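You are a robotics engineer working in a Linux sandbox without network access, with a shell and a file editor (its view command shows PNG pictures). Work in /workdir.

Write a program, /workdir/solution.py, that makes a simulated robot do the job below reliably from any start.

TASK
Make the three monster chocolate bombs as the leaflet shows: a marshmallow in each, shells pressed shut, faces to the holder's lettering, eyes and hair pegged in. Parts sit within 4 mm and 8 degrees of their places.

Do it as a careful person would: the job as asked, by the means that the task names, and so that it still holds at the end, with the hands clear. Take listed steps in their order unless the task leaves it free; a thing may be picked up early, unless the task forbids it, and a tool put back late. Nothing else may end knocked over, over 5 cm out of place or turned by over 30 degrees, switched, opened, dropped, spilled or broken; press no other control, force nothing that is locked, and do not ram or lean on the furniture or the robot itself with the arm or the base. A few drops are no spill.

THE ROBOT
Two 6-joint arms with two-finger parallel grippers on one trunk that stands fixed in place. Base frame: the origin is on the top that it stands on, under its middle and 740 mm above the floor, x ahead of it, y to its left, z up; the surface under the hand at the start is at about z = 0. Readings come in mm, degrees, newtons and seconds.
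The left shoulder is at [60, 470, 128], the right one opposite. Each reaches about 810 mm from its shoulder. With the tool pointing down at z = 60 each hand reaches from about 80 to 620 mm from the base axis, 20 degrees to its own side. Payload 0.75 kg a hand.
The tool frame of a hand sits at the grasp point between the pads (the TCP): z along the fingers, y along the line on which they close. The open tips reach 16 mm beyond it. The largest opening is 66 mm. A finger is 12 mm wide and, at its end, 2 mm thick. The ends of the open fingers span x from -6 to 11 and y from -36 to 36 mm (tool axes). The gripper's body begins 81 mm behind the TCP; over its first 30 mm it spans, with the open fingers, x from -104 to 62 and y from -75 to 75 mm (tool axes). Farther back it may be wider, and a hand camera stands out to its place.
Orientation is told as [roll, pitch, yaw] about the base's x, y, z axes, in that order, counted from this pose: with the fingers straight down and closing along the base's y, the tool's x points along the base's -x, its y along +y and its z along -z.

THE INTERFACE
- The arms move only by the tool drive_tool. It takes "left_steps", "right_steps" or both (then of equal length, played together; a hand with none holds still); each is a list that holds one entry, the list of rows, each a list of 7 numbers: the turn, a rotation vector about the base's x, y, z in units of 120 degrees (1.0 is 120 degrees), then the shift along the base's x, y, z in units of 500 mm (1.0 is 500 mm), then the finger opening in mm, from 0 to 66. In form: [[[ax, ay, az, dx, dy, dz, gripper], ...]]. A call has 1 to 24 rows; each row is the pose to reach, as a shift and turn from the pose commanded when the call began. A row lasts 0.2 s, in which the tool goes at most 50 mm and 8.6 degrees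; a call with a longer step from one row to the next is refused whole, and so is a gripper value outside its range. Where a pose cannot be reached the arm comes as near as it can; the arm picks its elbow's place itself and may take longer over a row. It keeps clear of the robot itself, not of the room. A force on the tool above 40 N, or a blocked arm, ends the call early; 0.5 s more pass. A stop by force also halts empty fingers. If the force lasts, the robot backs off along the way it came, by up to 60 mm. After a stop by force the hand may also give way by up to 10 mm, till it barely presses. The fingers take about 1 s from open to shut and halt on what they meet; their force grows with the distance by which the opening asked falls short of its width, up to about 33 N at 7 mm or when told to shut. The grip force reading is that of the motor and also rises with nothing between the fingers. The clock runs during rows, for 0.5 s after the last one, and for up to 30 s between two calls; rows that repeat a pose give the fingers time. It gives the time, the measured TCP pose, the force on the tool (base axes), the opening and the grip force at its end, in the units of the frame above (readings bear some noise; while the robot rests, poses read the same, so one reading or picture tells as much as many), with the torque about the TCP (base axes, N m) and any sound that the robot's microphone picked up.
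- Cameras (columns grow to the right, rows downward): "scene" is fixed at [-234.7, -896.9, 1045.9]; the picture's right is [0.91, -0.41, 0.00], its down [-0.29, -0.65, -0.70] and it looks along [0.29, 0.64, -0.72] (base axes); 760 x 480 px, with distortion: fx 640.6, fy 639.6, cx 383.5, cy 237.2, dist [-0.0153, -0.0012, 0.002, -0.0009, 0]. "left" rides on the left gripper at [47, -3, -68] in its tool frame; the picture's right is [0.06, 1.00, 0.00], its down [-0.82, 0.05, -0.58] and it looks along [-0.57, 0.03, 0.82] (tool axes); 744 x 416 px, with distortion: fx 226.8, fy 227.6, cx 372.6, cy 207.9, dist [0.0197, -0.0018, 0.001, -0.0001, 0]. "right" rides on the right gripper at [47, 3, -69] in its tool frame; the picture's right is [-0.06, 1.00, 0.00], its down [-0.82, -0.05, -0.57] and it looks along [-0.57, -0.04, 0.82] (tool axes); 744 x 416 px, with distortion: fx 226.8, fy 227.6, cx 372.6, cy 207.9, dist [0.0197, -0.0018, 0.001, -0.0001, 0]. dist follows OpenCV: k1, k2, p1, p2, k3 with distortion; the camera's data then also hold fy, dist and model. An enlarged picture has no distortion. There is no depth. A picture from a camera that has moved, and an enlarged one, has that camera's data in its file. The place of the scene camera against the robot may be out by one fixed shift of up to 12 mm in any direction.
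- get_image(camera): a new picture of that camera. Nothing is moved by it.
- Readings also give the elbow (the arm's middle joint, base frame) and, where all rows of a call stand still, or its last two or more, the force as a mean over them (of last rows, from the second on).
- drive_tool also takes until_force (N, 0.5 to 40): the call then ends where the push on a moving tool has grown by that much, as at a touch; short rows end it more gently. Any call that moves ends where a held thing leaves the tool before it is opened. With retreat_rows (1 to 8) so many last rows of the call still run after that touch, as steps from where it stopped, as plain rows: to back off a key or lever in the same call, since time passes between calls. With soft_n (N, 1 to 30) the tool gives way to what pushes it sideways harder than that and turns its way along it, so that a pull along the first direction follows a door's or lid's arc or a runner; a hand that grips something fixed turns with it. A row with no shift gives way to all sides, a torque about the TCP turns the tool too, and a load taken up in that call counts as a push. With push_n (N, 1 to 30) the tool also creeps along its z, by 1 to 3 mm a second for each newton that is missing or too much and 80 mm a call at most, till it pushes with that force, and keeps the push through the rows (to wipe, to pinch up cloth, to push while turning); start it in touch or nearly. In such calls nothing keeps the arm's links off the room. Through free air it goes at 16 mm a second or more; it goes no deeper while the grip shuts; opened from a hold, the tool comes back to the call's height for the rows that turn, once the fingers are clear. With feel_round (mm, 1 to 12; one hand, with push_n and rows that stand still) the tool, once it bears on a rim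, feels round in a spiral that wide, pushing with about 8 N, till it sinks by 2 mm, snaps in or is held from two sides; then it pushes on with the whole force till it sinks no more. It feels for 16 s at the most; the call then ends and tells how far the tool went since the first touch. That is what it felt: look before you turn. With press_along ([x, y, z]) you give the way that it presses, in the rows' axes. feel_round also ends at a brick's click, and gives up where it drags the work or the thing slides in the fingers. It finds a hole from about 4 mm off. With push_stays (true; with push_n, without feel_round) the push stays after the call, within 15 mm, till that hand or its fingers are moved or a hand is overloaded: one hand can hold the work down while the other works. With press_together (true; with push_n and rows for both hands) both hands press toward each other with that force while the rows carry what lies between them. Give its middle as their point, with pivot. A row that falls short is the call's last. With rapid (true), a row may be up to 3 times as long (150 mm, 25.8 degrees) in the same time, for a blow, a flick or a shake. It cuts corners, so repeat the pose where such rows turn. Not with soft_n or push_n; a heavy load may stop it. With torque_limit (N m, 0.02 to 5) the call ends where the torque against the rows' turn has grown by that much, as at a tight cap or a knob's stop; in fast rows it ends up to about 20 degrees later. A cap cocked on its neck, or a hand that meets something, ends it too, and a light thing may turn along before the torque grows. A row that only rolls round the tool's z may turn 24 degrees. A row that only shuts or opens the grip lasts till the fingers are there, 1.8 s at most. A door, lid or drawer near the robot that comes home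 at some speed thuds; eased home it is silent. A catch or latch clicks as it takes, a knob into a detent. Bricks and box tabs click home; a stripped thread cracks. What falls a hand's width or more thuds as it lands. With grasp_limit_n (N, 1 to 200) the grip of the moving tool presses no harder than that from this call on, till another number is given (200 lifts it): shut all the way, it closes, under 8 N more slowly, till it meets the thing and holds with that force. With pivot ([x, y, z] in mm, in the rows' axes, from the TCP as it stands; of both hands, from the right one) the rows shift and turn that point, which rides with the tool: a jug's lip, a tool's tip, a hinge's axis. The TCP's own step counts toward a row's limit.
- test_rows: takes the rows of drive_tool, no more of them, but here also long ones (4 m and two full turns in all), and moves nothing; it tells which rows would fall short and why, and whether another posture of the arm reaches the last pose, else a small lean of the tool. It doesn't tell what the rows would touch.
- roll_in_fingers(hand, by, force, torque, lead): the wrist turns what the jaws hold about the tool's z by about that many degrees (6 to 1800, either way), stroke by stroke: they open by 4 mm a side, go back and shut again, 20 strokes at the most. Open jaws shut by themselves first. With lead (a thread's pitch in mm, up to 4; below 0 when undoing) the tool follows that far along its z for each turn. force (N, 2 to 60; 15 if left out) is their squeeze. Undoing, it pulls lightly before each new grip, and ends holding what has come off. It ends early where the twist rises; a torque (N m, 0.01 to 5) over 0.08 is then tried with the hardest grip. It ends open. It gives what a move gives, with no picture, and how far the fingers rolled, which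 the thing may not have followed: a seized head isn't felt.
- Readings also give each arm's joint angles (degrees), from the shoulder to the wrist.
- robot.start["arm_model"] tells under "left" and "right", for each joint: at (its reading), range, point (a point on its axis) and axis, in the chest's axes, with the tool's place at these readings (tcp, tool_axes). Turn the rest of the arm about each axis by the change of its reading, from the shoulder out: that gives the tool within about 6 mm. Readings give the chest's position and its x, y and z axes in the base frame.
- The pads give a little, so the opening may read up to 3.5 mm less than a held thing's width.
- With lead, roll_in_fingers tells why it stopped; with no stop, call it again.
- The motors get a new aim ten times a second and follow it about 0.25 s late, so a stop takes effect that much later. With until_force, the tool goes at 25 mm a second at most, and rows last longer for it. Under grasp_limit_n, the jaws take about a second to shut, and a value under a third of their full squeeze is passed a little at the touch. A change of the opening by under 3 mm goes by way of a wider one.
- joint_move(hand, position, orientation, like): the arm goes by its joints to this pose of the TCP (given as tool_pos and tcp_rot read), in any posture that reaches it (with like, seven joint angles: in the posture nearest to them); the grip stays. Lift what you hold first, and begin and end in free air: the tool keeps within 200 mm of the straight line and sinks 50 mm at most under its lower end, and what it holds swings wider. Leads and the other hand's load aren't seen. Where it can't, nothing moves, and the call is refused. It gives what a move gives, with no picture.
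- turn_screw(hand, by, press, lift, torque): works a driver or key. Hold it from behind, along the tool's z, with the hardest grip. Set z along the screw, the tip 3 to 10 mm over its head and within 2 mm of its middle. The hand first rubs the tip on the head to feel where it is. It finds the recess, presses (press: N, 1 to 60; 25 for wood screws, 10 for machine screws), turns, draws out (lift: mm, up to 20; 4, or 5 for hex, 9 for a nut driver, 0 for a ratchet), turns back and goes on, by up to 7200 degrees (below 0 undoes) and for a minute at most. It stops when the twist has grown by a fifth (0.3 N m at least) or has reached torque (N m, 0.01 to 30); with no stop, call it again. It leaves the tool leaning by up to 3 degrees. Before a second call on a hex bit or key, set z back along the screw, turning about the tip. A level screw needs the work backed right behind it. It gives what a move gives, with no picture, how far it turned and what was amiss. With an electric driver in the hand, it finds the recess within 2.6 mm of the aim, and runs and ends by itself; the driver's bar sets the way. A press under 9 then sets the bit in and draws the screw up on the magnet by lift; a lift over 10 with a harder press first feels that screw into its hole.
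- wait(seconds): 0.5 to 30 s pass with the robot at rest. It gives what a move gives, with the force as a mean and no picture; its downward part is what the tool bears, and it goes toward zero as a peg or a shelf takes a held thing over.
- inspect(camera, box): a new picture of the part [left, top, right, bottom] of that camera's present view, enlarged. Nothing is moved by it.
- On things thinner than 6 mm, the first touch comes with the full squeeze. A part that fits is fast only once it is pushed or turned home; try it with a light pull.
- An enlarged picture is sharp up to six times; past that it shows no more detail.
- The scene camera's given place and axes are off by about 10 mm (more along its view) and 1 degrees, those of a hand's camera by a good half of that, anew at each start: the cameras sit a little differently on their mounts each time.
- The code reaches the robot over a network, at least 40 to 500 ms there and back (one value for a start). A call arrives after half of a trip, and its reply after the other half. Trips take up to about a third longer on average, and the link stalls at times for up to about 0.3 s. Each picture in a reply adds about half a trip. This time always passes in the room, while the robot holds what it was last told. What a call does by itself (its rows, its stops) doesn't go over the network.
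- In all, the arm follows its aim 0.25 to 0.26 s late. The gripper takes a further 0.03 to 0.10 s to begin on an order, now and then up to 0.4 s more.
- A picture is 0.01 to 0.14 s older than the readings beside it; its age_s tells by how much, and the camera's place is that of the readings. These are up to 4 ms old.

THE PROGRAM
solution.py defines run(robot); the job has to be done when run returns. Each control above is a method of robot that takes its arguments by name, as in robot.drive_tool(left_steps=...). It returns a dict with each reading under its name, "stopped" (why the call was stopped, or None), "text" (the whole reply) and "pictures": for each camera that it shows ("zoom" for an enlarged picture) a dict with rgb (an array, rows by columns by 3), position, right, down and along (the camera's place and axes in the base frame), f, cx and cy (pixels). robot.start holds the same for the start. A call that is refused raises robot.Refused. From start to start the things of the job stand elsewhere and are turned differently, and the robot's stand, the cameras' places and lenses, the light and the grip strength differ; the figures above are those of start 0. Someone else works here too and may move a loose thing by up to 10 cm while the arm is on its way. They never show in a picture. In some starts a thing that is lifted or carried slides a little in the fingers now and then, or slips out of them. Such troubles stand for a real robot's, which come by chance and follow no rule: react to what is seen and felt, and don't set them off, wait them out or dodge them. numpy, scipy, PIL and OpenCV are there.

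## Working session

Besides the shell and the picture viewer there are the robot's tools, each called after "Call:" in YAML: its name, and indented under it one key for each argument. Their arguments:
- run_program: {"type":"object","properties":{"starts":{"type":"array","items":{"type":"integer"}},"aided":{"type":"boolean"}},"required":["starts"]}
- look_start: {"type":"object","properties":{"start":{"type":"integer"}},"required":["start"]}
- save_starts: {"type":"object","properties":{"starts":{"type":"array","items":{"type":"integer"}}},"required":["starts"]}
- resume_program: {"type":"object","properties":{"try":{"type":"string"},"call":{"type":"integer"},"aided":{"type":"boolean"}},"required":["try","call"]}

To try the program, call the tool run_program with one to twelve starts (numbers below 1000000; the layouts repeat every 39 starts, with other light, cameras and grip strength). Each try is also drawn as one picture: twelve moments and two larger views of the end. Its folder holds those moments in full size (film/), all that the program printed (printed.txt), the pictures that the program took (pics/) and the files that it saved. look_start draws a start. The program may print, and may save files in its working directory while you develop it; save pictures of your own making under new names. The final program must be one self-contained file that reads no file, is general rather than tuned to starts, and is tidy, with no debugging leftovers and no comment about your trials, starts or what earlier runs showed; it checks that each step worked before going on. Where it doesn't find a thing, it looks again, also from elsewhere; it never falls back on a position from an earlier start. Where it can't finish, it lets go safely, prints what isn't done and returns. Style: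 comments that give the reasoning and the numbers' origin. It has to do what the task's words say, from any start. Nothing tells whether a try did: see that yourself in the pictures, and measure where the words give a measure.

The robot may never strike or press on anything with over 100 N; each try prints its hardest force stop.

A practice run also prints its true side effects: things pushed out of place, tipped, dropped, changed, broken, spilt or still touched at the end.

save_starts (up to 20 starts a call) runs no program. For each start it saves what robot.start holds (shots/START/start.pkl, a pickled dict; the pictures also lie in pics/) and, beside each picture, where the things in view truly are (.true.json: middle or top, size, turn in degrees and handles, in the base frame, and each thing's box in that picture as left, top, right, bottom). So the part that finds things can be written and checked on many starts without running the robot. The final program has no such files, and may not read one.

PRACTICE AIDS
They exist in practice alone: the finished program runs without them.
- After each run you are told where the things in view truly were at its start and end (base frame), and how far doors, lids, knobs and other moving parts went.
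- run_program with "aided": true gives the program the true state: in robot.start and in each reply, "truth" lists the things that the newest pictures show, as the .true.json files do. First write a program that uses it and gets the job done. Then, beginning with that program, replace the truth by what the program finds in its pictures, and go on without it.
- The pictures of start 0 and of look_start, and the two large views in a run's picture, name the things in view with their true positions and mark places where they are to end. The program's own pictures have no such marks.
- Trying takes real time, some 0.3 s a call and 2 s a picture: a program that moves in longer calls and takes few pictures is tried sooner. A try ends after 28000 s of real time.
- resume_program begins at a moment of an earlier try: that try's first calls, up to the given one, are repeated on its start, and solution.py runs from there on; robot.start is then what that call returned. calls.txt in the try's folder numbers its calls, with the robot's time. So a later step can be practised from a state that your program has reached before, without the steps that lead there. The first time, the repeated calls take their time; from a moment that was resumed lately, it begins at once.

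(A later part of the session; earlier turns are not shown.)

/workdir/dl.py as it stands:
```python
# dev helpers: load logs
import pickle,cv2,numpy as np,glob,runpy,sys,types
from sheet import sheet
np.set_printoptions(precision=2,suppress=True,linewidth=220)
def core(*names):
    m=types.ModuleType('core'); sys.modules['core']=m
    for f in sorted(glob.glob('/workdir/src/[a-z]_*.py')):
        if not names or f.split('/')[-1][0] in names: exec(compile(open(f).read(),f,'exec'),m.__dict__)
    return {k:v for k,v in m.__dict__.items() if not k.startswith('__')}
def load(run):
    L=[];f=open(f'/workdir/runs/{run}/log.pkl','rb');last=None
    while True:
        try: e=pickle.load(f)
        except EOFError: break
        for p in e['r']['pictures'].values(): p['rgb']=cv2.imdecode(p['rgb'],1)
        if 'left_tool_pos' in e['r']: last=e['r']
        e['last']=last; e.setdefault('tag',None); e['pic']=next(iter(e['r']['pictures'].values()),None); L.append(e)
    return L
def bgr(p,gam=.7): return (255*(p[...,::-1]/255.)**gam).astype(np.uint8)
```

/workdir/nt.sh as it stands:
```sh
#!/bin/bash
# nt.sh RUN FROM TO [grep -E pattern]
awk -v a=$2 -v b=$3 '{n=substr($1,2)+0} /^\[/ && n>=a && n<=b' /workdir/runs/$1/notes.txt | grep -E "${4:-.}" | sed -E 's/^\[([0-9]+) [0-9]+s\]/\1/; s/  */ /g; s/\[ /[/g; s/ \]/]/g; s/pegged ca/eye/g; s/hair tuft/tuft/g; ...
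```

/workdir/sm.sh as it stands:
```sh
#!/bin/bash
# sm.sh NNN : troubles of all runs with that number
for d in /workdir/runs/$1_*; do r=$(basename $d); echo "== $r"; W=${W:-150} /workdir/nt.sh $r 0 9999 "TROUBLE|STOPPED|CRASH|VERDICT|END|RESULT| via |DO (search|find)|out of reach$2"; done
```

Call:
run_program:
  starts: [7,6,0,4,8,10,11,15]
  aided: true

```text
start 7: the program ran to its end; ended at 1379 s after 727 calls; force stops 0; side effects: none; picture: runs/028_start7/film.png
truly, at the start (base frame, mm): case holder middle [220.0, 100.0, 26.0], turned 5.0 degrees; green bottom shell middle [493.0, 321.0, 12.0], turned 125.0 degrees; large marshmallow middle [434.0, -89.0, 22.0], turned -126.0 degrees; pegged candy eye middle [263.0, -348.0, 21.0], turned -99.0 degrees; pegged candy eye middle [374.0, -315.0, 21.0], turned -75.0 degrees; hair tuft middle [297.0, -312.0, 24.0], turned 76.0 degrees; orange bottom shell middle [243.0, 305.0, 24.0], turned -175.0 degrees; large marshmallow middle [426.0, -250.0, 22.0], turned -54.0 degrees; pegged candy eye middle [208.0, -94.0, 21.0], turned -62.0 degrees; pegged candy eye middle [203.0, -350.0, 21.0], turned -102.0 degrees; hair tuft middle [197.0, -165.0, 24.0], turned 109.0 degrees; purple bottom shell middle [262.0, -109.0, 24.0], turned 9.0 degrees; large marshmallow middle [405.0, 17.0, 22.0], turned -24.0 degrees; pegged candy eye middle [480.0, -261.0, 9.0], turned 78.0 degrees; hair tuft middle [388.0, -20.0, 24.0], turned 9.0 degrees; green face shell middle [350.0, 350.0, 29.0], turned 156.0 degrees
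truly, at the end (base frame, mm): case holder middle [220.0, 100.0, 26.0], turned 5.0 degrees; green bottom shell middle [136.0, 91.0, 38.0], turned 119.0 degrees; pegged candy eye middle [296.0, 103.0, 78.0], turned 170.0 degrees; pegged candy eye middle [231.0, 98.0, 78.0], turned -72.0 degrees; hair tuft middle [303.0, 121.0, 81.0], turned 24.0 degrees; orange bottom shell middle [221.0, 100.0, 38.0], turned -164.0 degrees; pegged candy eye middle [315.0, 105.0, 78.0], turned -26.0 degrees; pegged candy eye middle [146.0, 87.0, 78.0], turned -131.0 degrees; hair tuft middle [220.0, 114.0, 81.0], turned 82.0 degrees; purple bottom shell middle [305.0, 107.0, 38.0], turned 15.0 degrees; large marshmallow middle [305.0, 106.0, 45.0], turned -21.0 degrees; pegged candy eye middle [127.0, 86.0, 78.0], turned 78.0 degrees; pegged candy eye middle [212.0, 96.0, 78.0], turned -87.0 degrees; hair tuft middle [135.0, 105.0, 81.0], turned 11.0 degrees; green face shell middle [136.0, 91.0, 60.0], turned 3.0 degrees; orange face shell middle [221.0, 100.0, 60.0], turned 7.0 degrees
All three bombs are made.
VERDICT off (170.2, 'marsh') tilt 0 yaws [-1, 1, 2] unseen 0 troubles 2

start 6: the program ran to its end; ended at 1159 s after 645 calls; force stops 0; side effects: none; picture: runs/028_start6/film.png
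truly, at the start (base frame, mm): case holder middle [290.0, 8.0, 26.0], turned -90.0 degrees; green bottom shell middle [194.0, 110.0, 24.0], turned -102.0 degrees; large marshmallow middle [375.0, -15.0, 22.0], turned 78.0 degrees; pegged candy eye middle [324.0, -338.0, 21.0], turned 131.0 degrees; pegged candy eye middle [416.0, -208.0, 21.0], turned -68.0 degrees; hair tuft middle [156.0, -257.0, 24.0], turned -120.0 degrees; orange bottom shell middle [343.0, 310.0, 24.0], turned 45.0 degrees; large marshmallow middle [445.0, -288.0, 22.0], turned 38.0 degrees; pegged candy eye middle [321.0, -238.0, 26.0], turned 0.0 degrees; pegged candy eye middle [379.0, -269.0, 21.0], turned 169.0 degrees; hair tuft middle [143.0, -69.0, 24.0], turned 123.0 degrees; purple bottom shell middle [148.0, 205.0, 24.0], turned 46.0 degrees; large marshmallow middle [196.0, -350.0, 22.0], turned -126.0 degrees; pegged candy eye middle [328.0, -151.0, 21.0], turned 59.0 degrees; pegged candy eye middle [108.0, -33.0, 9.0], turned -21.0 degrees; hair tuft middle [113.0, -228.0, 12.0], turned -170.0 degrees
truly, at the end (base frame, mm): case holder middle [290.0, 8.0, 26.0], turned -90.0 degrees; green bottom shell middle [291.0, 94.0, 38.0], turned -97.0 degrees; large marshmallow middle [293.0, 94.0, 45.0], turned 85.0 degrees; pegged candy eye middle [287.0, 85.0, 78.0], turned 113.0 degrees; pegged candy eye middle [287.0, -67.0, 78.0], turned 25.0 degrees; hair tuft middle [304.0, -76.0, 81.0], turned -68.0 degrees; orange bottom shell middle [290.0, 10.0, 38.0], turned 45.0 degrees; pegged candy eye middle [287.0, -85.0, 78.0], turned 38.0 degrees; pegged candy eye middle [286.0, 0.0, 78.0], turned -179.0 degrees; hair tuft middle [305.0, 94.0, 81.0], turned 100.0 degrees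; purple bottom shell middle [291.0, -76.0, 38.0], turned 57.0 degrees; pegged candy eye middle [286.0, 19.0, 78.0], turned 34.0 degrees; pegged candy eye middle [287.0, 104.0, 78.0], turned -62.0 degrees; hair tuft middle [304.0, 10.0, 81.0], turned 15.0 degrees; green face shell middle [291.0, 94.0, 60.0], turned -90.0 degrees; orange face shell middle [290.0, 10.0, 60.0], turned -90.0 degrees
All three bombs are made.
VERDICT off (3.2, 'marsh') tilt 0 yaws [-1, 1, 0] unseen 0 troubles 1

start 0: the program ran to its end; ended at 1050 s after 601 calls; force stops 0; side effects: none; picture: runs/028_start0/film.png
truly, at the start (base frame, mm): case holder middle [229.0, 24.0, 26.0], turned 56.0 degrees; green bottom shell middle [104.0, 269.0, 12.0], turned 124.0 degrees; large marshmallow middle [430.0, 8.0, 22.0], turned 68.0 degrees; pegged candy eye middle [438.0, -52.0, 21.0], turned -71.0 degrees; pegged candy eye middle [417.0, -323.0, 21.0], turned -25.0 degrees; hair tuft middle [436.0, -191.0, 24.0], turned 165.0 degrees; orange bottom shell middle [207.0, 236.0, 24.0], turned -179.0 degrees; pegged candy eye middle [284.0, -465.0, 6.0], turned 28.0 degrees; pegged candy eye middle [209.0, -354.0, 21.0], turned -117.0 degrees; hair tuft middle [277.0, -309.0, 24.0], turned 57.0 degrees; purple bottom shell middle [400.0, 395.0, 24.0], turned 53.0 degrees; large marshmallow middle [343.0, -330.0, 22.0], turned -158.0 degrees; pegged candy eye middle [320.0, -380.0, 21.0], turned 92.0 degrees; pegged candy eye middle [158.0, -148.0, 21.0], turned 177.0 degrees; hair tuft middle [350.0, -367.0, 24.0], turned -159.0 degrees; green face shell middle [420.0, 265.0, 29.0], turned 88.0 degrees
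truly, at the end (base frame, mm): case holder middle [229.0, 24.0, 26.0], turned 57.0 degrees; green bottom shell middle [182.0, -48.0, 38.0], turned 125.0 degrees; large marshmallow middle [274.0, 96.0, 45.0], turned 73.0 degrees; pegged candy eye middle [273.0, 86.0, 78.0], turned -12.0 degrees; pegged candy eye middle [191.0, -43.0, 78.0], turned 50.0 degrees; hair tuft middle [171.0, -41.0, 81.0], turned 143.0 degrees; orange bottom shell middle [229.0, 24.0, 38.0], turned -177.0 degrees; large marshmallow middle [183.0, -48.0, 45.0], turned 92.0 degrees; pegged candy eye middle [283.0, 101.0, 78.0], turned -23.0 degrees; pegged candy eye middle [228.0, 13.0, 78.0], turned 64.0 degrees; hair tuft middle [263.0, 103.0, 81.0], turned -69.0 degrees; purple bottom shell middle [274.0, 96.0, 38.0], turned 54.0 degrees; large marshmallow middle [228.0, 25.0, 45.0], turned -130.0 degrees; pegged candy eye middle [181.0, -58.0, 78.0], turned -114.0 degrees; pegged candy eye middle [237.0, 29.0, 78.0], turned -158.0 degrees; hair tuft middle [218.0, 31.0, 81.0], turned 58.0 degrees
All three bombs are made.
VERDICT off (1.5, 'purple bottom') tilt 0 yaws [0, 1, 0] unseen 0 troubles 1

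start 4: the program ran to its end; ended at 1177 s after 685 calls; force stops 0; side effects: none; picture: runs/028_start4/film.png
truly, at the start (base frame, mm): case holder middle [290.0, 8.0, 26.0], turned -90.0 degrees; green bottom shell middle [455.0, 369.0, 24.0], turned -115.0 degrees; large marshmallow middle [386.0, -237.0, 22.0], turned 104.0 degrees; pegged candy eye middle [198.0, -139.0, 21.0], turned 35.0 degrees; pegged candy eye middle [177.0, 26.0, 21.0], turned 100.0 degrees; hair tuft middle [147.0, -71.0, 24.0], turned 29.0 degrees; orange bottom shell middle [414.0, 26.0, 24.0], turned 36.0 degrees; large marshmallow middle [315.0, -318.0, 22.0], turned 81.0 degrees; pegged candy eye middle [221.0, -365.0, 21.0], turned 179.0 degrees; pegged candy eye middle [442.0, -239.0, 21.0], turned 132.0 degrees; hair tuft middle [165.0, -108.0, 24.0], turned -175.0 degrees; purple bottom shell middle [381.0, 284.0, 24.0], turned 173.0 degrees; large marshmallow middle [392.0, -127.0, 22.0], turned 43.0 degrees; pegged candy eye middle [425.0, -46.0, 21.0], turned 45.0 degrees; pegged candy eye middle [378.0, -284.0, 21.0], turned -21.0 degrees; hair tuft middle [123.0, -244.0, 12.0], turned 156.0 degrees
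truly, at the end (base frame, mm): case holder middle [271.0, 83.0, 26.0], turned -90.0 degrees; green bottom shell middle [272.0, 169.0, 38.0], turned -120.0 degrees; large marshmallow middle [269.0, 83.0, 45.0], turned 91.0 degrees; pegged candy eye middle [268.0, 178.0, 78.0], turned 41.0 degrees; pegged candy eye middle [268.0, 159.0, 78.0], turned 179.0 degrees; hair tuft middle [286.0, 168.0, 81.0], turned 11.0 degrees; orange bottom shell middle [270.0, 82.0, 38.0], turned 34.0 degrees; large marshmallow middle [272.0, 167.0, 45.0], turned 63.0 degrees; pegged candy eye middle [265.0, 91.0, 78.0], turned 143.0 degrees; pegged candy eye middle [266.0, 6.0, 78.0], turned 174.0 degrees; hair tuft middle [283.0, 82.0, 81.0], turned 52.0 degrees; purple bottom shell middle [271.0, -4.0, 38.0], turned 176.0 degrees; large marshmallow middle [270.0, -4.0, 45.0], turned 43.0 degrees; pegged candy eye middle [266.0, 73.0, 78.0], turned 100.0 degrees; pegged candy eye middle [266.0, -13.0, 78.0], turned 154.0 degrees; hair tuft middle [284.0, -4.0, 81.0], turned 178.0 degrees
All three bombs are made.
VERDICT off (2.3, 'eye') tilt 0 yaws [-1, 2, -1] unseen 0 troubles 1

start 8: the program ran to its end; ended at 1107 s after 576 calls; force stops 0; side effects: none; picture: runs/028_start8/film.png
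truly, at the start (base frame, mm): case holder middle [243.0, -33.0, 26.0], turned 0.0 degrees; green bottom shell middle [186.0, 70.0, 24.0], turned -5.0 degrees; large marshmallow middle [482.0, -238.0, 11.0], turned -89.0 degrees; pegged candy eye middle [126.0, 46.0, 9.0], turned -111.0 degrees; pegged candy eye middle [228.0, -136.0, 21.0], turned -173.0 degrees; hair tuft middle [121.0, -113.0, 12.0], turned 156.0 degrees; orange bottom shell middle [141.0, 164.0, 24.0], turned 169.0 degrees; large marshmallow middle [321.0, -408.0, 11.0], turned -179.0 degrees; pegged candy eye middle [372.0, -351.0, 21.0], turned 140.0 degrees; pegged candy eye middle [363.0, 72.0, 21.0], turned 42.0 degrees; hair tuft middle [299.0, 67.0, 24.0], turned 10.0 degrees; purple bottom shell middle [463.0, 344.0, 24.0], turned 169.0 degrees; large marshmallow middle [415.0, -77.0, 22.0], turned 177.0 degrees; pegged candy eye middle [409.0, -140.0, 21.0], turned -165.0 degrees; pegged candy eye middle [358.0, -312.0, 21.0], turned 136.0 degrees; hair tuft middle [278.0, -164.0, 24.0], turned 135.0 degrees
truly, at the end (base frame, mm): case holder middle [243.0, -33.0, 26.0], turned 0.0 degrees; green bottom shell middle [157.0, -34.0, 38.0], turned -9.0 degrees; pegged candy eye middle [318.0, -37.0, 78.0], turned -99.0 degrees; pegged candy eye middle [235.0, -37.0, 78.0], turned 177.0 degrees; hair tuft middle [329.0, -20.0, 81.0], turned 91.0 degrees; orange bottom shell middle [244.0, -33.0, 38.0], turned 168.0 degrees; pegged candy eye middle [337.0, -37.0, 78.0], turned 52.0 degrees; pegged candy eye middle [148.0, -38.0, 78.0], turned 63.0 degrees; hair tuft middle [158.0, -21.0, 81.0], turned -109.0 degrees; purple bottom shell middle [328.0, -33.0, 38.0], turned -125.0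 degrees; large marshmallow middle [157.0, -35.0, 45.0], turned 172.0 degrees; pegged candy eye middle [166.0, -39.0, 78.0], turned 175.0 degrees; pegged candy eye middle [254.0, -36.0, 78.0], turned 172.0 degrees; hair tuft middle [244.0, -19.0, 81.0], turned -60.0 degrees; green face shell middle [157.0, -34.0, 60.0], turned -2.0 degrees; orange face shell middle [244.0, -33.0, 60.0], turned 0.0 degrees
All three bombs are made.
VERDICT off (84.0, 'marsh') tilt 0 yaws [-3, 2, -3] unseen 0 troubles 0

start 10: the program ran to its end; ended at 1440 s after 799 calls; force stops 0; side effects: none; picture: runs/028_start10/film.png
truly, at the start (base frame, mm): case holder middle [312.0, 59.0, 26.0], turned -19.0 degrees; green bottom shell middle [197.0, 353.0, 24.0], turned 22.0 degrees; large marshmallow middle [441.0, -166.0, 22.0], turned 70.0 degrees; pegged candy eye middle [195.0, -160.0, 21.0], turned -141.0 degrees; pegged candy eye middle [285.0, -148.0, 21.0], turned -81.0 degrees; hair tuft middle [423.0, -128.0, 24.0], turned -76.0 degrees; orange bottom shell middle [214.0, 200.0, 24.0], turned 0.0 degrees; large marshmallow middle [301.0, -374.0, 22.0], turned 160.0 degrees; pegged candy eye middle [369.0, -89.0, 21.0], turned -60.0 degrees; pegged candy eye middle [138.0, -323.0, 21.0], turned 116.0 degrees; hair tuft middle [371.0, -341.0, 24.0], turned 82.0 degrees; purple bottom shell middle [108.0, -71.0, 12.0], turned 98.0 degrees; large marshmallow middle [369.0, -215.0, 22.0], turned 77.0 degrees; pegged candy eye middle [261.0, -55.0, 21.0], turned -49.0 degrees; pegged candy eye middle [354.0, -165.0, 21.0], turned -156.0 degrees; hair tuft middle [318.0, -329.0, 24.0], turned -170.0 degrees
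truly, at the end (base frame, mm): case holder middle [312.0, 59.0, 26.0], turned -19.0 degrees; green bottom shell middle [233.0, 87.0, 38.0], turned 21.0 degrees; pegged candy eye middle [319.0, 54.0, 78.0], turned -63.0 degrees; pegged candy eye middle [381.0, 29.0, 78.0], turned 173.0 degrees; hair tuft middle [238.0, 100.0, 81.0], turned -150.0 degrees; orange bottom shell middle [311.0, 61.0, 38.0], turned -23.0 degrees; pegged candy eye middle [241.0, 80.0, 78.0], turned -55.0 degrees; pegged candy eye middle [399.0, 22.0, 78.0], turned 9.0 degrees; hair tuft middle [396.0, 42.0, 81.0], turned 135.0 degrees; purple bottom shell middle [392.0, 29.0, 38.0], turned 97.0 degrees; large marshmallow middle [314.0, 61.0, 45.0], turned -10.0 degrees; pegged candy eye middle [223.0, 86.0, 78.0], turned 57.0 degrees; pegged candy eye middle [302.0, 60.0, 78.0], turned -163.0 degrees; hair tuft middle [316.0, 74.0, 81.0], turned 12.0 degrees; green face shell middle [233.0, 87.0, 60.0], turned -18.0 degrees; orange face shell middle [311.0, 61.0, 60.0], turned -18.0 degrees
All three bombs are made.
VERDICT off (86.3, 'marsh') tilt 0 yaws [0, 0, -2] unseen 0 troubles 4

start 11: the program ran to its end; ended at 1725 s after 1022 calls; force stops 0; side effects: none; picture: runs/028_start11/film.png
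truly, at the start (base frame, mm): case holder middle [356.0, 3.0, 26.0], turned 70.0 degrees; large marshmallow middle [211.0, -149.0, 22.0], turned 87.0 degrees; pegged candy eye middle [400.0, -367.0, 21.0], turned -124.0 degrees; pegged candy eye middle [290.0, -427.0, 7.0], turned 175.0 degrees; hair tuft middle [401.0, -296.0, 24.0], turned -93.0 degrees; orange bottom shell middle [193.0, -5.0, 24.0], turned 13.0 degrees; large marshmallow middle [153.0, -285.0, 22.0], turned -147.0 degrees; pegged candy eye middle [366.0, -270.0, 21.0], turned 64.0 degrees; pegged candy eye middle [126.0, -161.0, 9.0], turned -88.0 degrees; hair tuft middle [357.0, -340.0, 24.0], turned 115.0 degrees; purple bottom shell middle [268.0, 389.0, 24.0], turned 21.0 degrees; large marshmallow middle [404.0, -169.0, 22.0], turned -60.0 degrees; pegged candy eye middle [408.0, -250.0, 21.0], turned -167.0 degrees; pegged candy eye middle [178.0, -337.0, 21.0], turned 89.0 degrees; hair tuft middle [318.0, -341.0, 24.0], turned -138.0 degrees; green face shell middle [418.0, 348.0, 29.0], turned -88.0 degrees
truly, at the end (base frame, mm): case holder middle [355.0, 2.0, 26.0], turned 71.0 degrees; green bottom shell middle [327.0, -77.0, 38.0], turned -35.0 degrees; pegged candy eye middle [389.0, 91.0, 78.0], turned 0.0 degrees; pegged candy eye middle [383.0, 74.0, 78.0], turned -124.0 degrees; hair tuft middle [314.0, -72.0, 81.0], turned 12.0 degrees; orange bottom shell middle [356.0, 3.0, 38.0], turned 14.0 degrees; pegged candy eye middle [363.0, 10.0, 78.0], turned 114.0 degrees; pegged candy eye middle [328.0, -87.0, 78.0], turned -170.0 degrees; hair tuft middle [370.0, 89.0, 81.0], turned -151.0 degrees; purple bottom shell middle [383.0, 84.0, 38.0], turned 27.0 degrees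; pegged candy eye middle [334.0, -69.0, 78.0], turned 160.0 degrees; pegged candy eye middle [356.0, -8.0, 78.0], turned -38.0 degrees; hair tuft middle [343.0, 7.0, 81.0], turned -55.0 degrees; green face shell middle [327.0, -77.0, 60.0], turned 71.0 degrees; orange face shell middle [356.0, 3.0, 60.0], turned 70.0 degrees; purple face shell middle [383.0, 84.0, 60.0], turned 70.0 degrees
Not done: the purple face shell is not seen to sit straight
VERDICT off (82.9, 'marsh') tilt 0 yaws [0, -2, -2] unseen 0 troubles 3

start 15: the program ran to its end; ended at 2108 s after 1101 calls; force stops 0; side effects: none; picture: runs/028_start15/film.png
truly, at the start (base frame, mm): case holder middle [290.0, 8.0, 26.0], turned -90.0 degrees; green bottom shell middle [216.0, 288.0, 24.0], turned -122.0 degrees; large marshmallow middle [202.0, -83.0, 22.0], turned 112.0 degrees; pegged candy eye middle [413.0, -307.0, 21.0], turned -175.0 degrees; pegged candy eye middle [337.0, -411.0, 9.0], turned -147.0 degrees; hair tuft middle [475.0, -308.0, 12.0], turned -46.0 degrees; orange bottom shell middle [203.0, 198.0, 24.0], turned -62.0 degrees; large marshmallow middle [436.0, -144.0, 22.0], turned 93.0 degrees; pegged candy eye middle [382.0, -376.0, 21.0], turned 124.0 degrees; pegged candy eye middle [170.0, 31.0, 21.0], turned -145.0 degrees; hair tuft middle [455.0, -110.0, 24.0], turned 69.0 degrees; purple bottom shell middle [399.0, -12.0, 24.0], turned -131.0 degrees; large marshmallow middle [268.0, -400.0, 11.0], turned 1.0 degrees; pegged candy eye middle [188.0, -341.0, 21.0], turned 28.0 degrees; pegged candy eye middle [463.0, -260.0, 21.0], turned -83.0 degrees; hair tuft middle [156.0, -29.0, 24.0], turned 29.0 degrees
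truly, at the end (base frame, mm): case holder middle [290.0, 8.0, 26.0], turned -90.0 degrees; green bottom shell middle [290.0, 92.0, 38.0], turned -123.0 degrees; pegged candy eye middle [287.0, -87.0, 78.0], turned -47.0 degrees; pegged candy eye middle [286.0, 102.0, 78.0], turned 50.0 degrees; hair tuft middle [279.0, 19.0, 33.0], turned 129.0 degrees; orange bottom shell middle [391.0, -34.0, 24.0], turned -82.0 degrees; pegged candy eye middle [385.0, -42.0, 64.0], turned 8.0 degrees; pegged candy eye middle [286.0, 83.0, 78.0], turned -120.0 degrees; hair tuft middle [294.0, -2.0, 34.0], turned 5.0 degrees; purple bottom shell middle [290.0, -78.0, 38.0], turned -128.0 degrees; pegged candy eye middle [286.0, -69.0, 78.0], turned 104.0 degrees; pegged candy eye middle [390.0, -24.0, 64.0], turned -88.0 degrees; hair tuft middle [304.0, 92.0, 81.0], turned -36.0 degrees; green face shell middle [290.0, 92.0, 60.0], turned -90.0 degrees; orange face shell middle [391.0, -34.0, 46.0], turned -107.0 degrees; purple face shell middle [290.0, -78.0, 60.0], turned -88.0 degrees
CRASH nd s.troubles < 10, 'dev limit'
           ^^^^^^^^^^^^^^^^^^^^^^^^^^^^^^
AssertionError: dev limit

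VERDICT off (110.3, 'orange bottom') tilt 90 yaws [-1, -24, 44] unseen 3 troubles 3
```

```bash
cd /workdir; W=170 ./sm.sh 028 | grep -v "END\|RESULT All\|VERDICT"
```

```text
== 028_start0
227 TROUBLE the mm is no longer where it was
537 PLAN tuft [283 -307 24] tilt 0 cost 11.6 right lean 52 via [388.4 -13.7 19.3] tilt 90.0@180 yaw 180 1.9s
== 028_start10
151 TROUBLE the oB is no longer where it was
225 TROUBLE the mm did not stay as it was put
446 PLAN eye [282 -147 21] tilt 180 cost 12.6 right lean 45 via [419.8 -352.1 19.4] tilt 90.0@90 yaw 90 2.2s
532 TROUBLE the hand finds no way to put the tuft down
650 TROUBLE the tuft does not go in
664 PLAN tuft [313 -329 24] tilt 0 cost 11.1 right lean 52 via [258 -67.4 19.4] tilt 90.0@180 yaw 180 2.8s
== 028_start11
238 TROUBLE the mm does not go in
274 TROUBLE the mm does not go in
310 TROUBLE the mm does not go in
1021 RESULT Not done: the pF is not seen to sit straight
== 028_start15
355 PLAN eye [331 -415 9] tilt 180 cost 13.6 right lean 45 via [427.1 -225.6 19.4] tilt 90.0@135 yaw 135 8.2s
546 TROUBLE the place for the tuft is not as it was
563 DO find_slab
604 TROUBLE the tuft did not stay in its socket
614 DO find_slab
684 TROUBLE the tuft did not stay in its socket
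694 DO find_slab
742 DO search_all
776 DO search_all
822 DO search_all
856 DO search_all
895 DO search_all
969 DO find_slab
1004 DO find_slab
1039 DO find_slab
1075 DO find_slab
1100 CRASH echeck(seat):
== 028_start4
137 DO search_all
186 TROUBLE the place for the gB is not as it was
194 DO find_slab
== 028_start6
407 TROUBLE the eye is not in the fingers as it was
== 028_start7
204 TROUBLE the mm is no longer where it was
548 TROUBLE the tuft is no longer where it was
640 PLAN tuft [341 -350 20] tilt 89 cost 7.5 right lean 1 via [171.8 -47.4 19.3] tilt 90.0@45 yaw 45 1.7s
656 PLAN tuft [177 -40 17] tilt 90 cost 8 left lean 0 via [418.4 354.8 19.3] tilt 90.0@45 yaw 45 1.8s
== 028_start8
219 PLAN mm [478 -238 11] tilt 88 cost 7.3 right lean 39 via [422.5 -342.6 12] tilt 0.0@0 yaw -0 2.0s
```

```bash
cd /workdir; W=250 ./nt.sh 028_start15 505 700 | grep -v "^[0-9]* spots" | cut -c1-250 | head -90
```

```text
505 grip 13.4
508 truth gB[289 93 38] t0 y-118; mm[290 92 45] t0 y123; eye[285 102 78] t0 y55; eye[286 83 78] t0 y-115; tuft[329 93 114] t2 y-31;
508 hold tuft 0.69 ok gap 13.4 moved [0.7 -0 -1 0.3 -2.5 -0.1] [327 92.9 104.4] tilt 2.7@-139 yaw -57
508 base gF 0.84 ok moved [-1.3 -1.9 -1.3 0.3 0.5 5.6] [288 92.1 48.3] tilt 0.6@-28 yaw -176
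514 descend 6 miss [0.3 -0.6 1.2] rot 0.1 F [3 -3 1]
520 bear 6 miss [-0.3 0.1 -2.2] gap 13.4 0>1.4/1 0>2.5/2 3>1.7/5 3>2.4/6 6>2.2/9 0>-0.0/5 
523 truth gB[289 93 38] t0 y-118; mm[289 92 45] t0 y123; eye[284 102 78] t0 y55; eye[285 83 78] t0 y-115; tuft[302 94 81] t0 y-32;
523 covered tuft True
523 PLAN tuft [452 -112 25] tilt 0 cost 0.2 right lean 0 to goal [301.3 7.2 70.4] tilt 1.1@77 yaw -178 1.2s
526 truth tuft[455 -110 24] t0 y69;
526 follow tuft 0.68 ok moved [-0.6 -0 -1 -0 -0.1 0] [451.8 -112.1 12.2] tilt 0.1@165 yaw 3
529 descend 3 miss [0.2 1.2 0.6] rot 0.6 F [-2 -2 0]
530 grip 13.5
533 truth oB[290 6 38] t0 y-61; mm[289 6 45] t0 y99; eye[287 -4 78] t0 y33; tuft[325 10 120] t0 y152; eye[285 16 78] t0 y-60;
533 hold tuft 0.77 ok gap 13.5 first 0.25 moved [2.7 0.3 1.1 0.4 -20.1 0.1] [325.4 9.1 109.4] tilt 20.4@179 yaw 86
533 base oF 0.77 ok moved [-0.5 -0.4 -1.2 -0.2 -0.5 1.1] [287.5 5.9 49.5] tilt 0.6@160 yaw -177
535 truth oB[290 6 38] t0 y-61; mm[289 6 45] t0 y99; eye[287 -4 78] t0 y33; tuft[330 2 120] t20 y136; eye[285 16 78] t0 y-60;
535 hold tuft 0.63 ok gap 13.5 moved [0.2 -0.1 0.5 -0.2 -0.6 -0] [327.1 0.9 110] tilt 1.6@177 yaw 71
535 base oF 0.77 ok moved [-0.2 0 -2.5 0.1 0.9 0] [287.4 6 48.2] tilt 0.9@-3 yaw -177
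538 descend 3 miss [-0.4 -0.1 1.3] rot 0.7 F [7 8 3]
543 bear 6 miss [-2.4 -0.9 -3.5] gap 13.5 0>4.0/3 3>-0.4/6 6>0.4/3 6>3.6/7 0>-0.2/5 
546 truth oB[311 2 70] t3 y-61; mm[311 2 77] t3 y99; eye[309 -8 110] t3 y33; tuft[329 2 114] t22 y137; eye[308 11 110] t3 y-60;
546 hold tuft 0.65 ok gap 13.5 first 0.46 moved [-1 0.4 -3.5 -0.9 -1.3 -0.1] [323.7 2 100.1] tilt 0.7@113 yaw 72
546 base oF 0.09 BAD moved [3.9 1.1 0 -1.2 -0.5 6.7] [291.3 7.1 50.7] tilt 1.3@115 yaw -170
546 TROUBLE the place for the tuft is not as it was
546 DO put_back
547 grip 13.5
552 descend 3 miss [0.4 -0.7 -0.5] rot 0.4 F [1 1 1]
554 DO settle_doubt
554 DO recheck
556 truth
556 base oF 0.17 BAD moved [-0.4 3.2 1 0.4 -0.1 4.7] [287 9.2 51.7] tilt 0.4@-107 yaw -172
559 truth
559 base oF 0.25 BAD moved [2.7 1.7 0.5 -1.7 2.2 6.7] [290 7.7 51.2] tilt 2.8@42 yaw -170
563 truth
563 base oF 0.25 BAD moved [-1.4 1.3 1.1 1 -5 6.2] [285.9 7.3 51.8] tilt 5.1@-165 yaw -171
563 DO find_slab
569 slab 0.83 moved [-0.5 -0.8 0 0 0 0.1]
569 DO recheck
571 truth
571 base oF 0.26 BAD moved [3.3 1.2 -1.1 0.1 -0.2 0.4] [290.2 6.4 49.6] tilt 0.2@-162 yaw -177
574 truth
574 base oF 0.2 BAD moved [-0.6 1.3 0.1 4.1 -4.2 -0.5] [286.3 6.5 50.8] tilt 5.8@-136 yaw -178
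576 truth
576 base oF 0.24 BAD moved [0.6 4.1 0.9 -2.2 -0.6 -6.1] [287.4 9.3 51.6] tilt 2.3@102 yaw 177
578 truth tuft[455 -109 24] t0 y69;
578 id dark [452 -112 21] 1 tuft/0:0.64 tuft/89:0.52 tuft/55:0.46
581 truth tuft[455 -109 24] t0 y69;
581 id dark [452 -112 21] 2 tuft/0:0.68 tuft/51:0.34
581 -> tuft [452.8 -110.5 24.6] tilt 0.3@-37 yaw -3
581 PLAN tuft [472 -313 11] tilt 0 cost 1.1 right lean 0 to goal [300.4 5.9 68.4] tilt 0.9@-3 yaw -177 1.2s
583 truth tuft[475 -308 12] t0 y-46;
583 follow tuft 0.71 ok moved [-1 2.3 -0.1 0.1 -0 -0] [470.5 -310.6 -0.1] tilt 0.1@-96 yaw -1
586 descend 3 miss [0.3 0.3 0.2] rot 0.3 F [0 -1 1]
587 grip 13.2
590 truth tuft[317 7 120] t2 y-38;
590 hold tuft 0.63 ok gap 13.2 moved [1 0.2 -0.4 -0.3 -2.1 -0] [315.8 6.5 106.7] tilt 1.0@176 yaw 7
590 base oF 0.2 BAD moved [-0.4 2 -0.7 -1.8 -1.8 0.5] [286.5 7.2 50] tilt 2.5@136 yaw -177
593 descend 3 miss [-0.3 0.6 0.4] rot 0.4 F [2 6 0]
601 bear 6 miss [1.1 2.1 6.4] gap 13.2 0>1.5/1 0>1.7/1 0>1.5/0 0>0.1/-0 3>-2.7/-1 3>0.4/-1 6>-1.4/-0 9>-5.0/-0 
604 truth tuft[278 18 33] t90 y133;
604 covered tuft False
604 TROUBLE the tuft did not stay in its socket
605 DO settle_doubt
605 DO recheck
607 truth tuft[278 18 33] t90 y133;
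607 base oF 0.19 BAD moved [-0.6 3.8 0.6 -1.3 -1.8 3.8] [286.2 9 51.3] tilt 2.3@146 yaw -173
610 truth tuft[278 18 33] t90 y133;
610 base oF 0.26 BAD moved [3.2 2.8 0.8 -3.5 -1.8 1.6] [290.1 8 51.5] tilt 3.9@118 yaw -175
614 truth tuft[278 18 33] t90 y133;
614 base oF 0.24 BAD moved [-0.8 1.2 0.5 0.7 2.6 -4.5] [286 6.4 51.2] tilt 2.7@-18 yaw 178
614 DO find_slab
620 slab 0.86 moved [-0.1 0.2 0 0 0 0]
620 DO recheck
622 truth tuft[278 18 33] t90 y133;
622 base oF 0.25 BAD moved [3.6 1.9 -0.2 -2.3 0.9 2.4] [290.4 7.4 50.5] tilt 2.5@69 yaw -175
625 truth tuft[278 18 33] t90 y133;
625 base oF 0.24 BAD moved [-1.1 1.3 0.6 -1.3 -0.1 -3.4] [285.7 6.7 51.3] tilt 1.3@91 yaw 179
627 truth tuft[278 18 33] t90 y133;
627 base oF 0.2 BAD moved [0.5 3.7 0.2 -1.1 0.2 0.7] [287.3 9.1 50.9] tilt 1.2@82 yaw -176
629 truth tuft[278 18 33] t90 y133;
629 id dark [301 6 81] 1 tuft/0:0.42 tuft/14:0.39 tuft/93:0.27
632 truth tuft[278 18 33] t90 y133;
632 id dark [301 6 81] 2 tuft/25:0.29 tuft/39:0.28 tuft/0:0.23
641 truth
641 id dark [222 -174 21] 1 tuft/89:0.24 tuft/51:0.19 tuft/180:0.13
643 truth
643 id dark [222 -174 21] 2 tuft/54:0.19 tuft/89:0.17 tuft/0:0.15
645 truth
645 id dark [256 -174 21] 1 tuft/56:0.20 tuft/97:0.19 tuft/0:0.11
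```

```bash
cd /workdir; python3 lv.py 028_start15 508 533 535 546; W=230 ./nt.sh 028_start11 225 345 | grep -v "^[0-9]* spots" | head -60
```

```text
225 descend 3 miss [-1.2 -4 -13.9] rot 1.3 F [-4 -5 3] 0>-0.1/3
228 truth mm[354 4 45] t0 y110; oB[355 5 38] t0 y9; mm[352 -26 76] t3 y-97;
228 hold mm 0.99 ok gap 21.1 moved [-0.2 -1.2 2.7 2.1 -0.2 0] [356.6 -27.3 63.2] tilt 2.6@-101 yaw -33
228 base oB 0.87 ok moved [0.1 0.3 0.2 0.1 -0.1 0] [359.2 4.4 26.5] tilt 0.1@-135 yaw -19
231 descend 3 miss [-2.5 -3.4 -14.5] rot 1.4 F [2 1 3] 0>0.1/3
234 truth mm[355 8 45] t0 y110; oB[355 6 38] t0 y9; mm[351 -26 77] t2 y-101;
234 hold mm 0.97 ok gap 21.1 moved [0 -0.1 3.5 3 -0.6 -0.3] [355.3 -26.9 64.8] tilt 3.6@-104 yaw -38
234 base oB 0.88 ok moved [0.4 1.1 0.2 0 -0 0] [359.6 5.5 26.5] tilt 0.0@-131 yaw -19
237 descend 3 miss [-1.4 -2.6 -15.1] rot 1.4 F [0 0 5] 0>-0.3/5
238 TROUBLE the mm does not go in
238 DO put_back
239 grip 21.2
244 descend 3 miss [0.3 -0.6 0.8] rot 0.3 F [0 0 1]
246 DO settle_doubt
246 DO recheck
248 truth mm[357 12 45] t0 y109; oB[356 6 38] t0 y9;
248 base oB 0.97 ok moved [0.4 0.3 0.5 -0.1 -0.1 0] [360 5.8 26.8] tilt 0.2@140 yaw -19
250 truth mm[403 -168 22] t0 y-66;
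250 id white [410 -169 21] 1 mm/0:0.96 mm/102:0.70 eye/123:0.47
250 -> mm [409.7 -169.1 21.8] tilt 0.1@-113 yaw 3
250 PLAN mm [410 -169 22] tilt 0 cost 1 right lean 7 to goal [360 5.8 35.8] tilt 0.2@140 yaw -19 1.1s
252 truth mm[403 -168 22] t0 y-66;
252 follow mm 0.99 ok moved [-0.3 0.8 0.1 -0.3 -0.1 0] [409.4 -168.3 11.9] tilt 0.3@120 yaw 3
255 descend 3 miss [-0.3 -0.1 -0.6] rot 0.4 F [0 1 1]
256 grip 20.8
260 truth mm[357 12 45] t0 y109; oB[356 6 38] t0 y9; mm[366 30 82] t1 y106;
260 hold mm 1 ok gap 20.8 moved [0 -0.9 0.5 0.1 0.2 0.1] [369.6 29 72.7] tilt 1.2@-140 yaw 174
260 base oB 0.86 ok moved [-0.5 -0.4 0.3 -0.2 0.4 0] [359.5 5.5 26.6] tilt 0.4@27 yaw -19
262 descend 2 miss [-0.6 -5.4 -18.8] rot 1.5 F [2 3 7] 0>-0.1/7
265 truth mm[355 5 45] t0 y108; oB[356 6 38] t0 y9; mm[362 29 75] t2 y112;
265 hold mm 0.99 ok gap 20.8 moved [-0.1 -0.3 1.1 -0.4 -0.1 0.3] [365.6 27.8 65.8] tilt 0.7@138 yaw -179
265 base oB 0.91 ok moved [-0 -0.3 0.2 -0.2 0.3 -0] [359.5 5.2 26.5] tilt 0.3@35 yaw -19
267 descend 2 miss [2.9 -8.3 -17.4] rot 1.7 F [-1 -1 2] 0>0.2/2
270 truth mm[353 -7 45] t0 y118; oB[355 3 38] t0 y10; mm[364 28 76] t1 y105;
270 hold mm 0.98 ok gap 20.8 moved [-0 0 0.1 0.6 0 -0.1] [366.9 26.8 66.8] tilt 0.8@-109 yaw 174
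270 base oB 0.89 ok moved [-0.7 -3.1 0.5 -0.2 0.2 0] [358.8 2.1 26.8] tilt 0.3@37 yaw -19
273 descend 3 miss [3.8 -5.2 -11.7] rot 2.1 F [-0 2 3] 0>-0.6/3
274 TROUBLE the mm does not go in
274 DO put_back
275 grip 21.0
281 descend 3 miss [0.5 0.8 0.7] rot 1.5 F [1 -1 1]
283 DO settle_doubt
283 DO recheck
285 truth mm[353 -12 45] t0 y127; oB[355 -2 38] t0 y10;
285 base oB 0.91 ok moved [1.1 -4.4 0.6 -0.1 -0.1 -0] [359.9 -2.3 26.9] tilt 0.1@153 yaw -19
287 truth mm[404 -171 22] t0 y-67;
287 id white [409 -168 21] 1 mm/0:0.95 mm/103:0.75 eye/122:0.36
287 -> mm [410.4 -171.4 21.7] tilt 0.2@-117 yaw 2
287 PLAN mm [410 -171 22] tilt 0 cost 0.3 right lean 7 to goal [359.9 -2.3 35.9] tilt 0.1@153 yaw -19 1.2s
289 truth mm[404 -171 22] t0 y-67;
289 follow mm 1 ok moved [-0.7 0.9 0.8 -0 -0.1 -0] [409.6 -170.5 12.4] tilt 0.1@168 yaw 2
293 descend 4 miss [0.7 0.6 1.6] rot 0.5 F [-2 -1 2]
294 grip 21.0
297 truth mm[353 -12 45] t0 y127; oB[355 -2 38] t0 y10; mm[376 -26 73] t1 y-179;
297 hold mm 0.95 ok gap 21 moved [0.3 -0.8 -0.4 0.2 -0.8 -0.1] [380.4 -26 63.5] tilt 1.1@-140 yaw -111
297 base oB 0.85 ok moved [-0.2 0.2 0.6 -0 -0 -0] [359.7 -2.1 26.9] tilt 0.0@95 yaw -19
299 descend 2 miss [0.3 -1.3 -19.3] rot 0.2 F [-5 -6 2] 0>0.3/2
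302 truth mm[353 -10 45] t0 y128; oB[355 -2 38] t0 y10; mm[376 -19 73] t1 y-170;
302 hold mm 0.95 ok gap 21 moved [-0 -0.1 0.2 -0.7 0.5 -0] [379.9 -18.6 63.1] tilt 0.6@69 yaw -101
302 base oB 0.87 ok moved [-0 0.2 0.5 -0 -0 -0] [359.6 -1.8 26.8] tilt 0.0@122 yaw -19
```

View /workdir/v/s1.png

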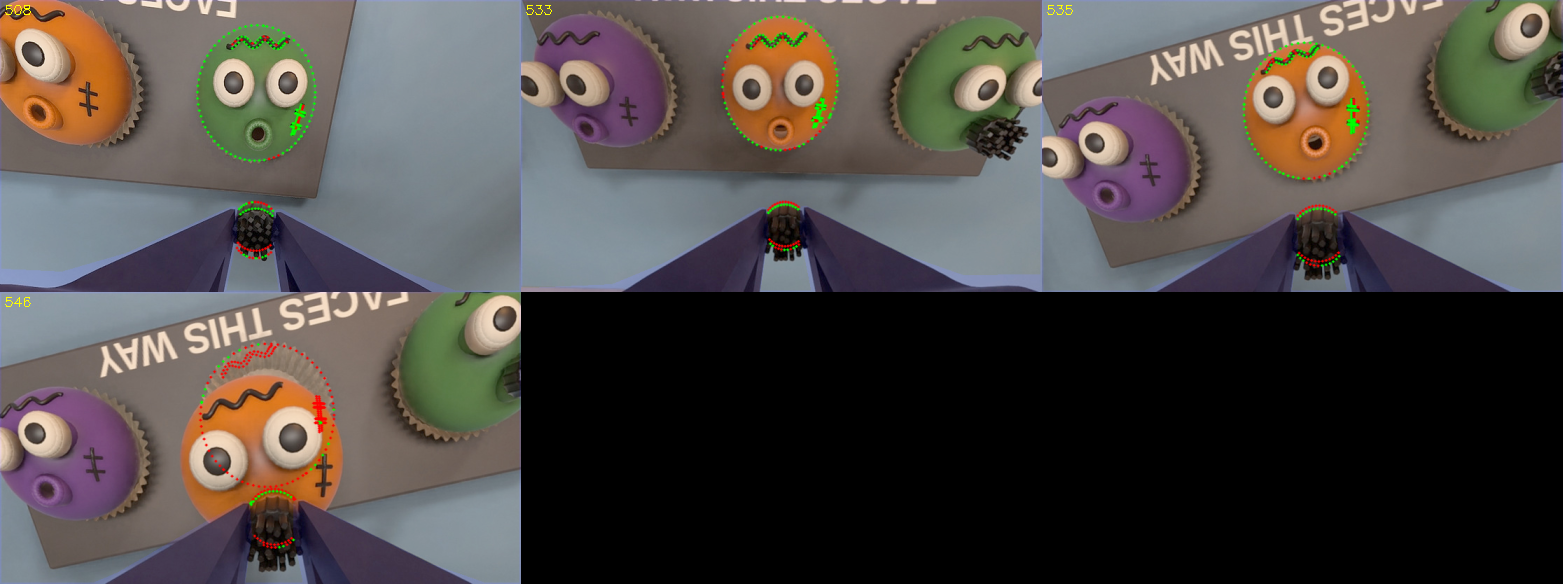

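```bash
cd /workdir; W=230 ./nt.sh 028_start11 180 224 | grep -v "^[0-9]* spots" | head -40; echo ...;  W=200 ./nt.sh 028_start11 305 400 "PLAN|TROU|DO|follow|truth" | head -40
```

```text
180 truth pB[385 86 38] t0 y26;
180 follow pB 0.94 ok moved [-1.4 -0.7 -0.3 0 0.1 0] [387.7 85.8 26] tilt 0.1@-5 yaw -19
180 PLAN mm [162 -288 22] tilt 0 cost 0 right lean 0 to goal [332.7 -77.8 35.3] tilt 0.0@0 yaw -19 2.3s
183 truth mm[153 -285 22] t0 y-147;
183 follow mm 1 ok moved [-1.4 0.4 0.8 -0.1 -0.1 -0] [160.4 -287.9 12.9] tilt 0.2@123 yaw -1
186 descend 3 miss [0.6 0.3 -0.4] rot 0.3 F [-1 1 2]
187 grip 20.9
190 truth gB[328 -76 38] t0 y-33; mm[349 -61 71] t0 y-147;
190 hold mm 0.91 ok gap 20.9 moved [1.2 0.7 0.3 0.7 -0.3 -0.2] [353.5 -60.8 61.2] tilt 0.5@-125 yaw -1
190 base gB 0.96 ok moved [-0.3 1.7 0.2 -0.1 0 0] [332.3 -76.1 26.5] tilt 0.2@81 yaw -19
194 descend 4 miss [0.2 -0.7 -0.9] rot 1 F [1 1 2]
197 truth gB[328 -76 38] t0 y-33; mm[327 -75 45] t0 y-145;
197 follow mm 0.99 ok moved [-0.5 0.3 0.8 0.2 -0.2 0] [331.8 -75.8 36.3] tilt 0.3@-131 yaw -19
197 base gB 0.92 ok moved [0.1 -0.2 0.1 0 0.1 -0] [332.4 -76.3 26.4] tilt 0.1@-32 yaw -19
197 PLAN mm [218 -153 22] tilt 0 cost 0.1 right lean 7 to goal [359.5 3.7 35.3] tilt 0.0@0 yaw -19 1.0s
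199 truth mm[211 -149 22] t0 y87;
199 follow mm 1 ok moved [-0.7 1.7 0.3 0.1 0.1 0] [216.8 -151 12.7] tilt 0.2@-45 yaw -2
202 descend 3 miss [-0.2 0.6 -0.1] rot 0.6 F [-0 1 2]
203 grip 21.1
206 truth mm[322 13 70] t0 y114; oB[355 6 38] t0 y9;
206 hold mm 0.99 ok gap 21.1 moved [-0.6 0.4 -0.1 -0.8 -0.2 0.1] [325.8 12 60] tilt 1.0@98 yaw 25
206 base oB 0.73 ok moved [-0.1 1.4 0.9 0.1 0 -0] [359.3 5.1 27.2] tilt 0.1@-82 yaw -19
209 descend 3 miss [0.2 0.3 0.9] rot 0.2 F [2 5 4]
212 truth mm[354 1 45] t0 y111; oB[355 5 38] t0 y9;
212 follow mm 1 ok moved [-1.4 -5.3 -0.2 0.1 0 -0] [357.9 -0.2 36] tilt 0.1@-47 yaw -19
212 base oB 0.92 ok moved [-0.4 -1 -0.4 -0.1 0.1 -0] [358.9 4 25.9] tilt 0.2@39 yaw -19
212 PLAN mm [411 -169 21] tilt 0 cost 0.9 right lean 7 to goal [358.9 4 34.9] tilt 0.2@39 yaw -19 1.1s
215 truth mm[404 -169 22] t0 y-60;
215 follow mm 1 ok moved [-0.3 -0.2 0.5 -0.3 0 0] [410.3 -168.8 12] tilt 0.3@90 yaw 3
218 descend 3 miss [-0.7 -0.4 -0.8] rot 0.1 F [1 0 1]
219 grip 21.2
222 truth mm[354 1 45] t0 y111; oB[355 5 38] t0 y9; mm[352 -30 70] t0 y-99;
222 hold mm 0.97 ok gap 21.2 moved [-0.1 0.8 0.5 0.1 -0.5 0] [356.6 -29.8 60.5] tilt 0.3@-138 yaw -37
222 base oB 0.83 ok moved [0.3 0.1 0.6 0.1 -0 0] [359.1 4.1 26.9] tilt 0.1@-93 yaw -19
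...
307 truth mm[350 -8 45] t0 y128; oB[355 -1 38] t0 y10; mm[380 -15 81] t1 y-164;
310 TROUBLE the mm does not go in
310 DO put_back
318 DO settle_doubt
318 DO recheck
320 truth mm[350 -8 45] t0 y129; oB[355 -1 38] t0 y10;
322 truth mm[404 -170 22] t0 y-65;
322 PLAN mm [410 -171 22] tilt 0 cost 1.2 right lean 30 to goal [387.8 85.8 35.3] tilt 0.0@0 yaw -19 0.2s
325 truth mm[404 -170 22] t0 y-65;
325 follow mm 0.99 ok moved [-0.6 1 0.7 0 0 -0] [409.7 -169.5 12.5] tilt 0.0@-57 yaw 2
333 truth pB[384 82 38] t0 y26; mm[351 66 72] t1 y44;
340 truth pB[384 81 38] t0 y26; mm[385 82 45] t0 y44;
340 follow mm 1 ok moved [1.3 -0.1 0.9 0 -0 0] [388.4 81.7 36.3] tilt 0.1@-132 yaw -19
340 PLAN gF [419 348 28] tilt 0 cost 2.3 left lean 23 to goal [332.4 -76.3 49.4] tilt 0.1@-32 yaw -19 0.2s
344 truth gF[418 348 29] t0 y-88;
344 follow gF 0.82 ok moved [-0.4 0.1 0.3 -0.3 0.2 -0.1] [418.1 348.1 16.9] tilt 0.8@44 yaw -178
354 truth gB[327 -80 38] t0 y-33; mm[327 -79 45] t0 y-145;
369 truth gB[327 -81 38] t0 y-35; mm[327 -79 45] t0 y-147;
369 follow gF 0.71 ok moved [-0.9 -0.9 0.5 -0.1 0.1 0.3] [331.5 -81.9 50.4] tilt 0.2@78 yaw -19
371 truth gB[327 -81 38] t0 y-35; mm[327 -79 45] t0 y-147;
371 follow gF 0.87 ok moved [0 -0.2 -0.3 -0.1 -0.4 0] [331.5 -82.1 50.2] tilt 0.4@143 yaw -19
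377 PLAN oF [146 76 30] tilt 2 cost 0.3 right lean 5 to goal [359.7 -1.4 49.9] tilt 0.2@129 yaw -19 0.3s
381 truth
381 follow oF 0.7 ok moved [-0.1 1.1 0.8 0.2 -0.9 0.3] [146.4 76.4 18.8] tilt 2.7@143 yaw -6
388 truth mm[350 -8 45] t0 y129; oB[355 -1 38] t0 y10;
```

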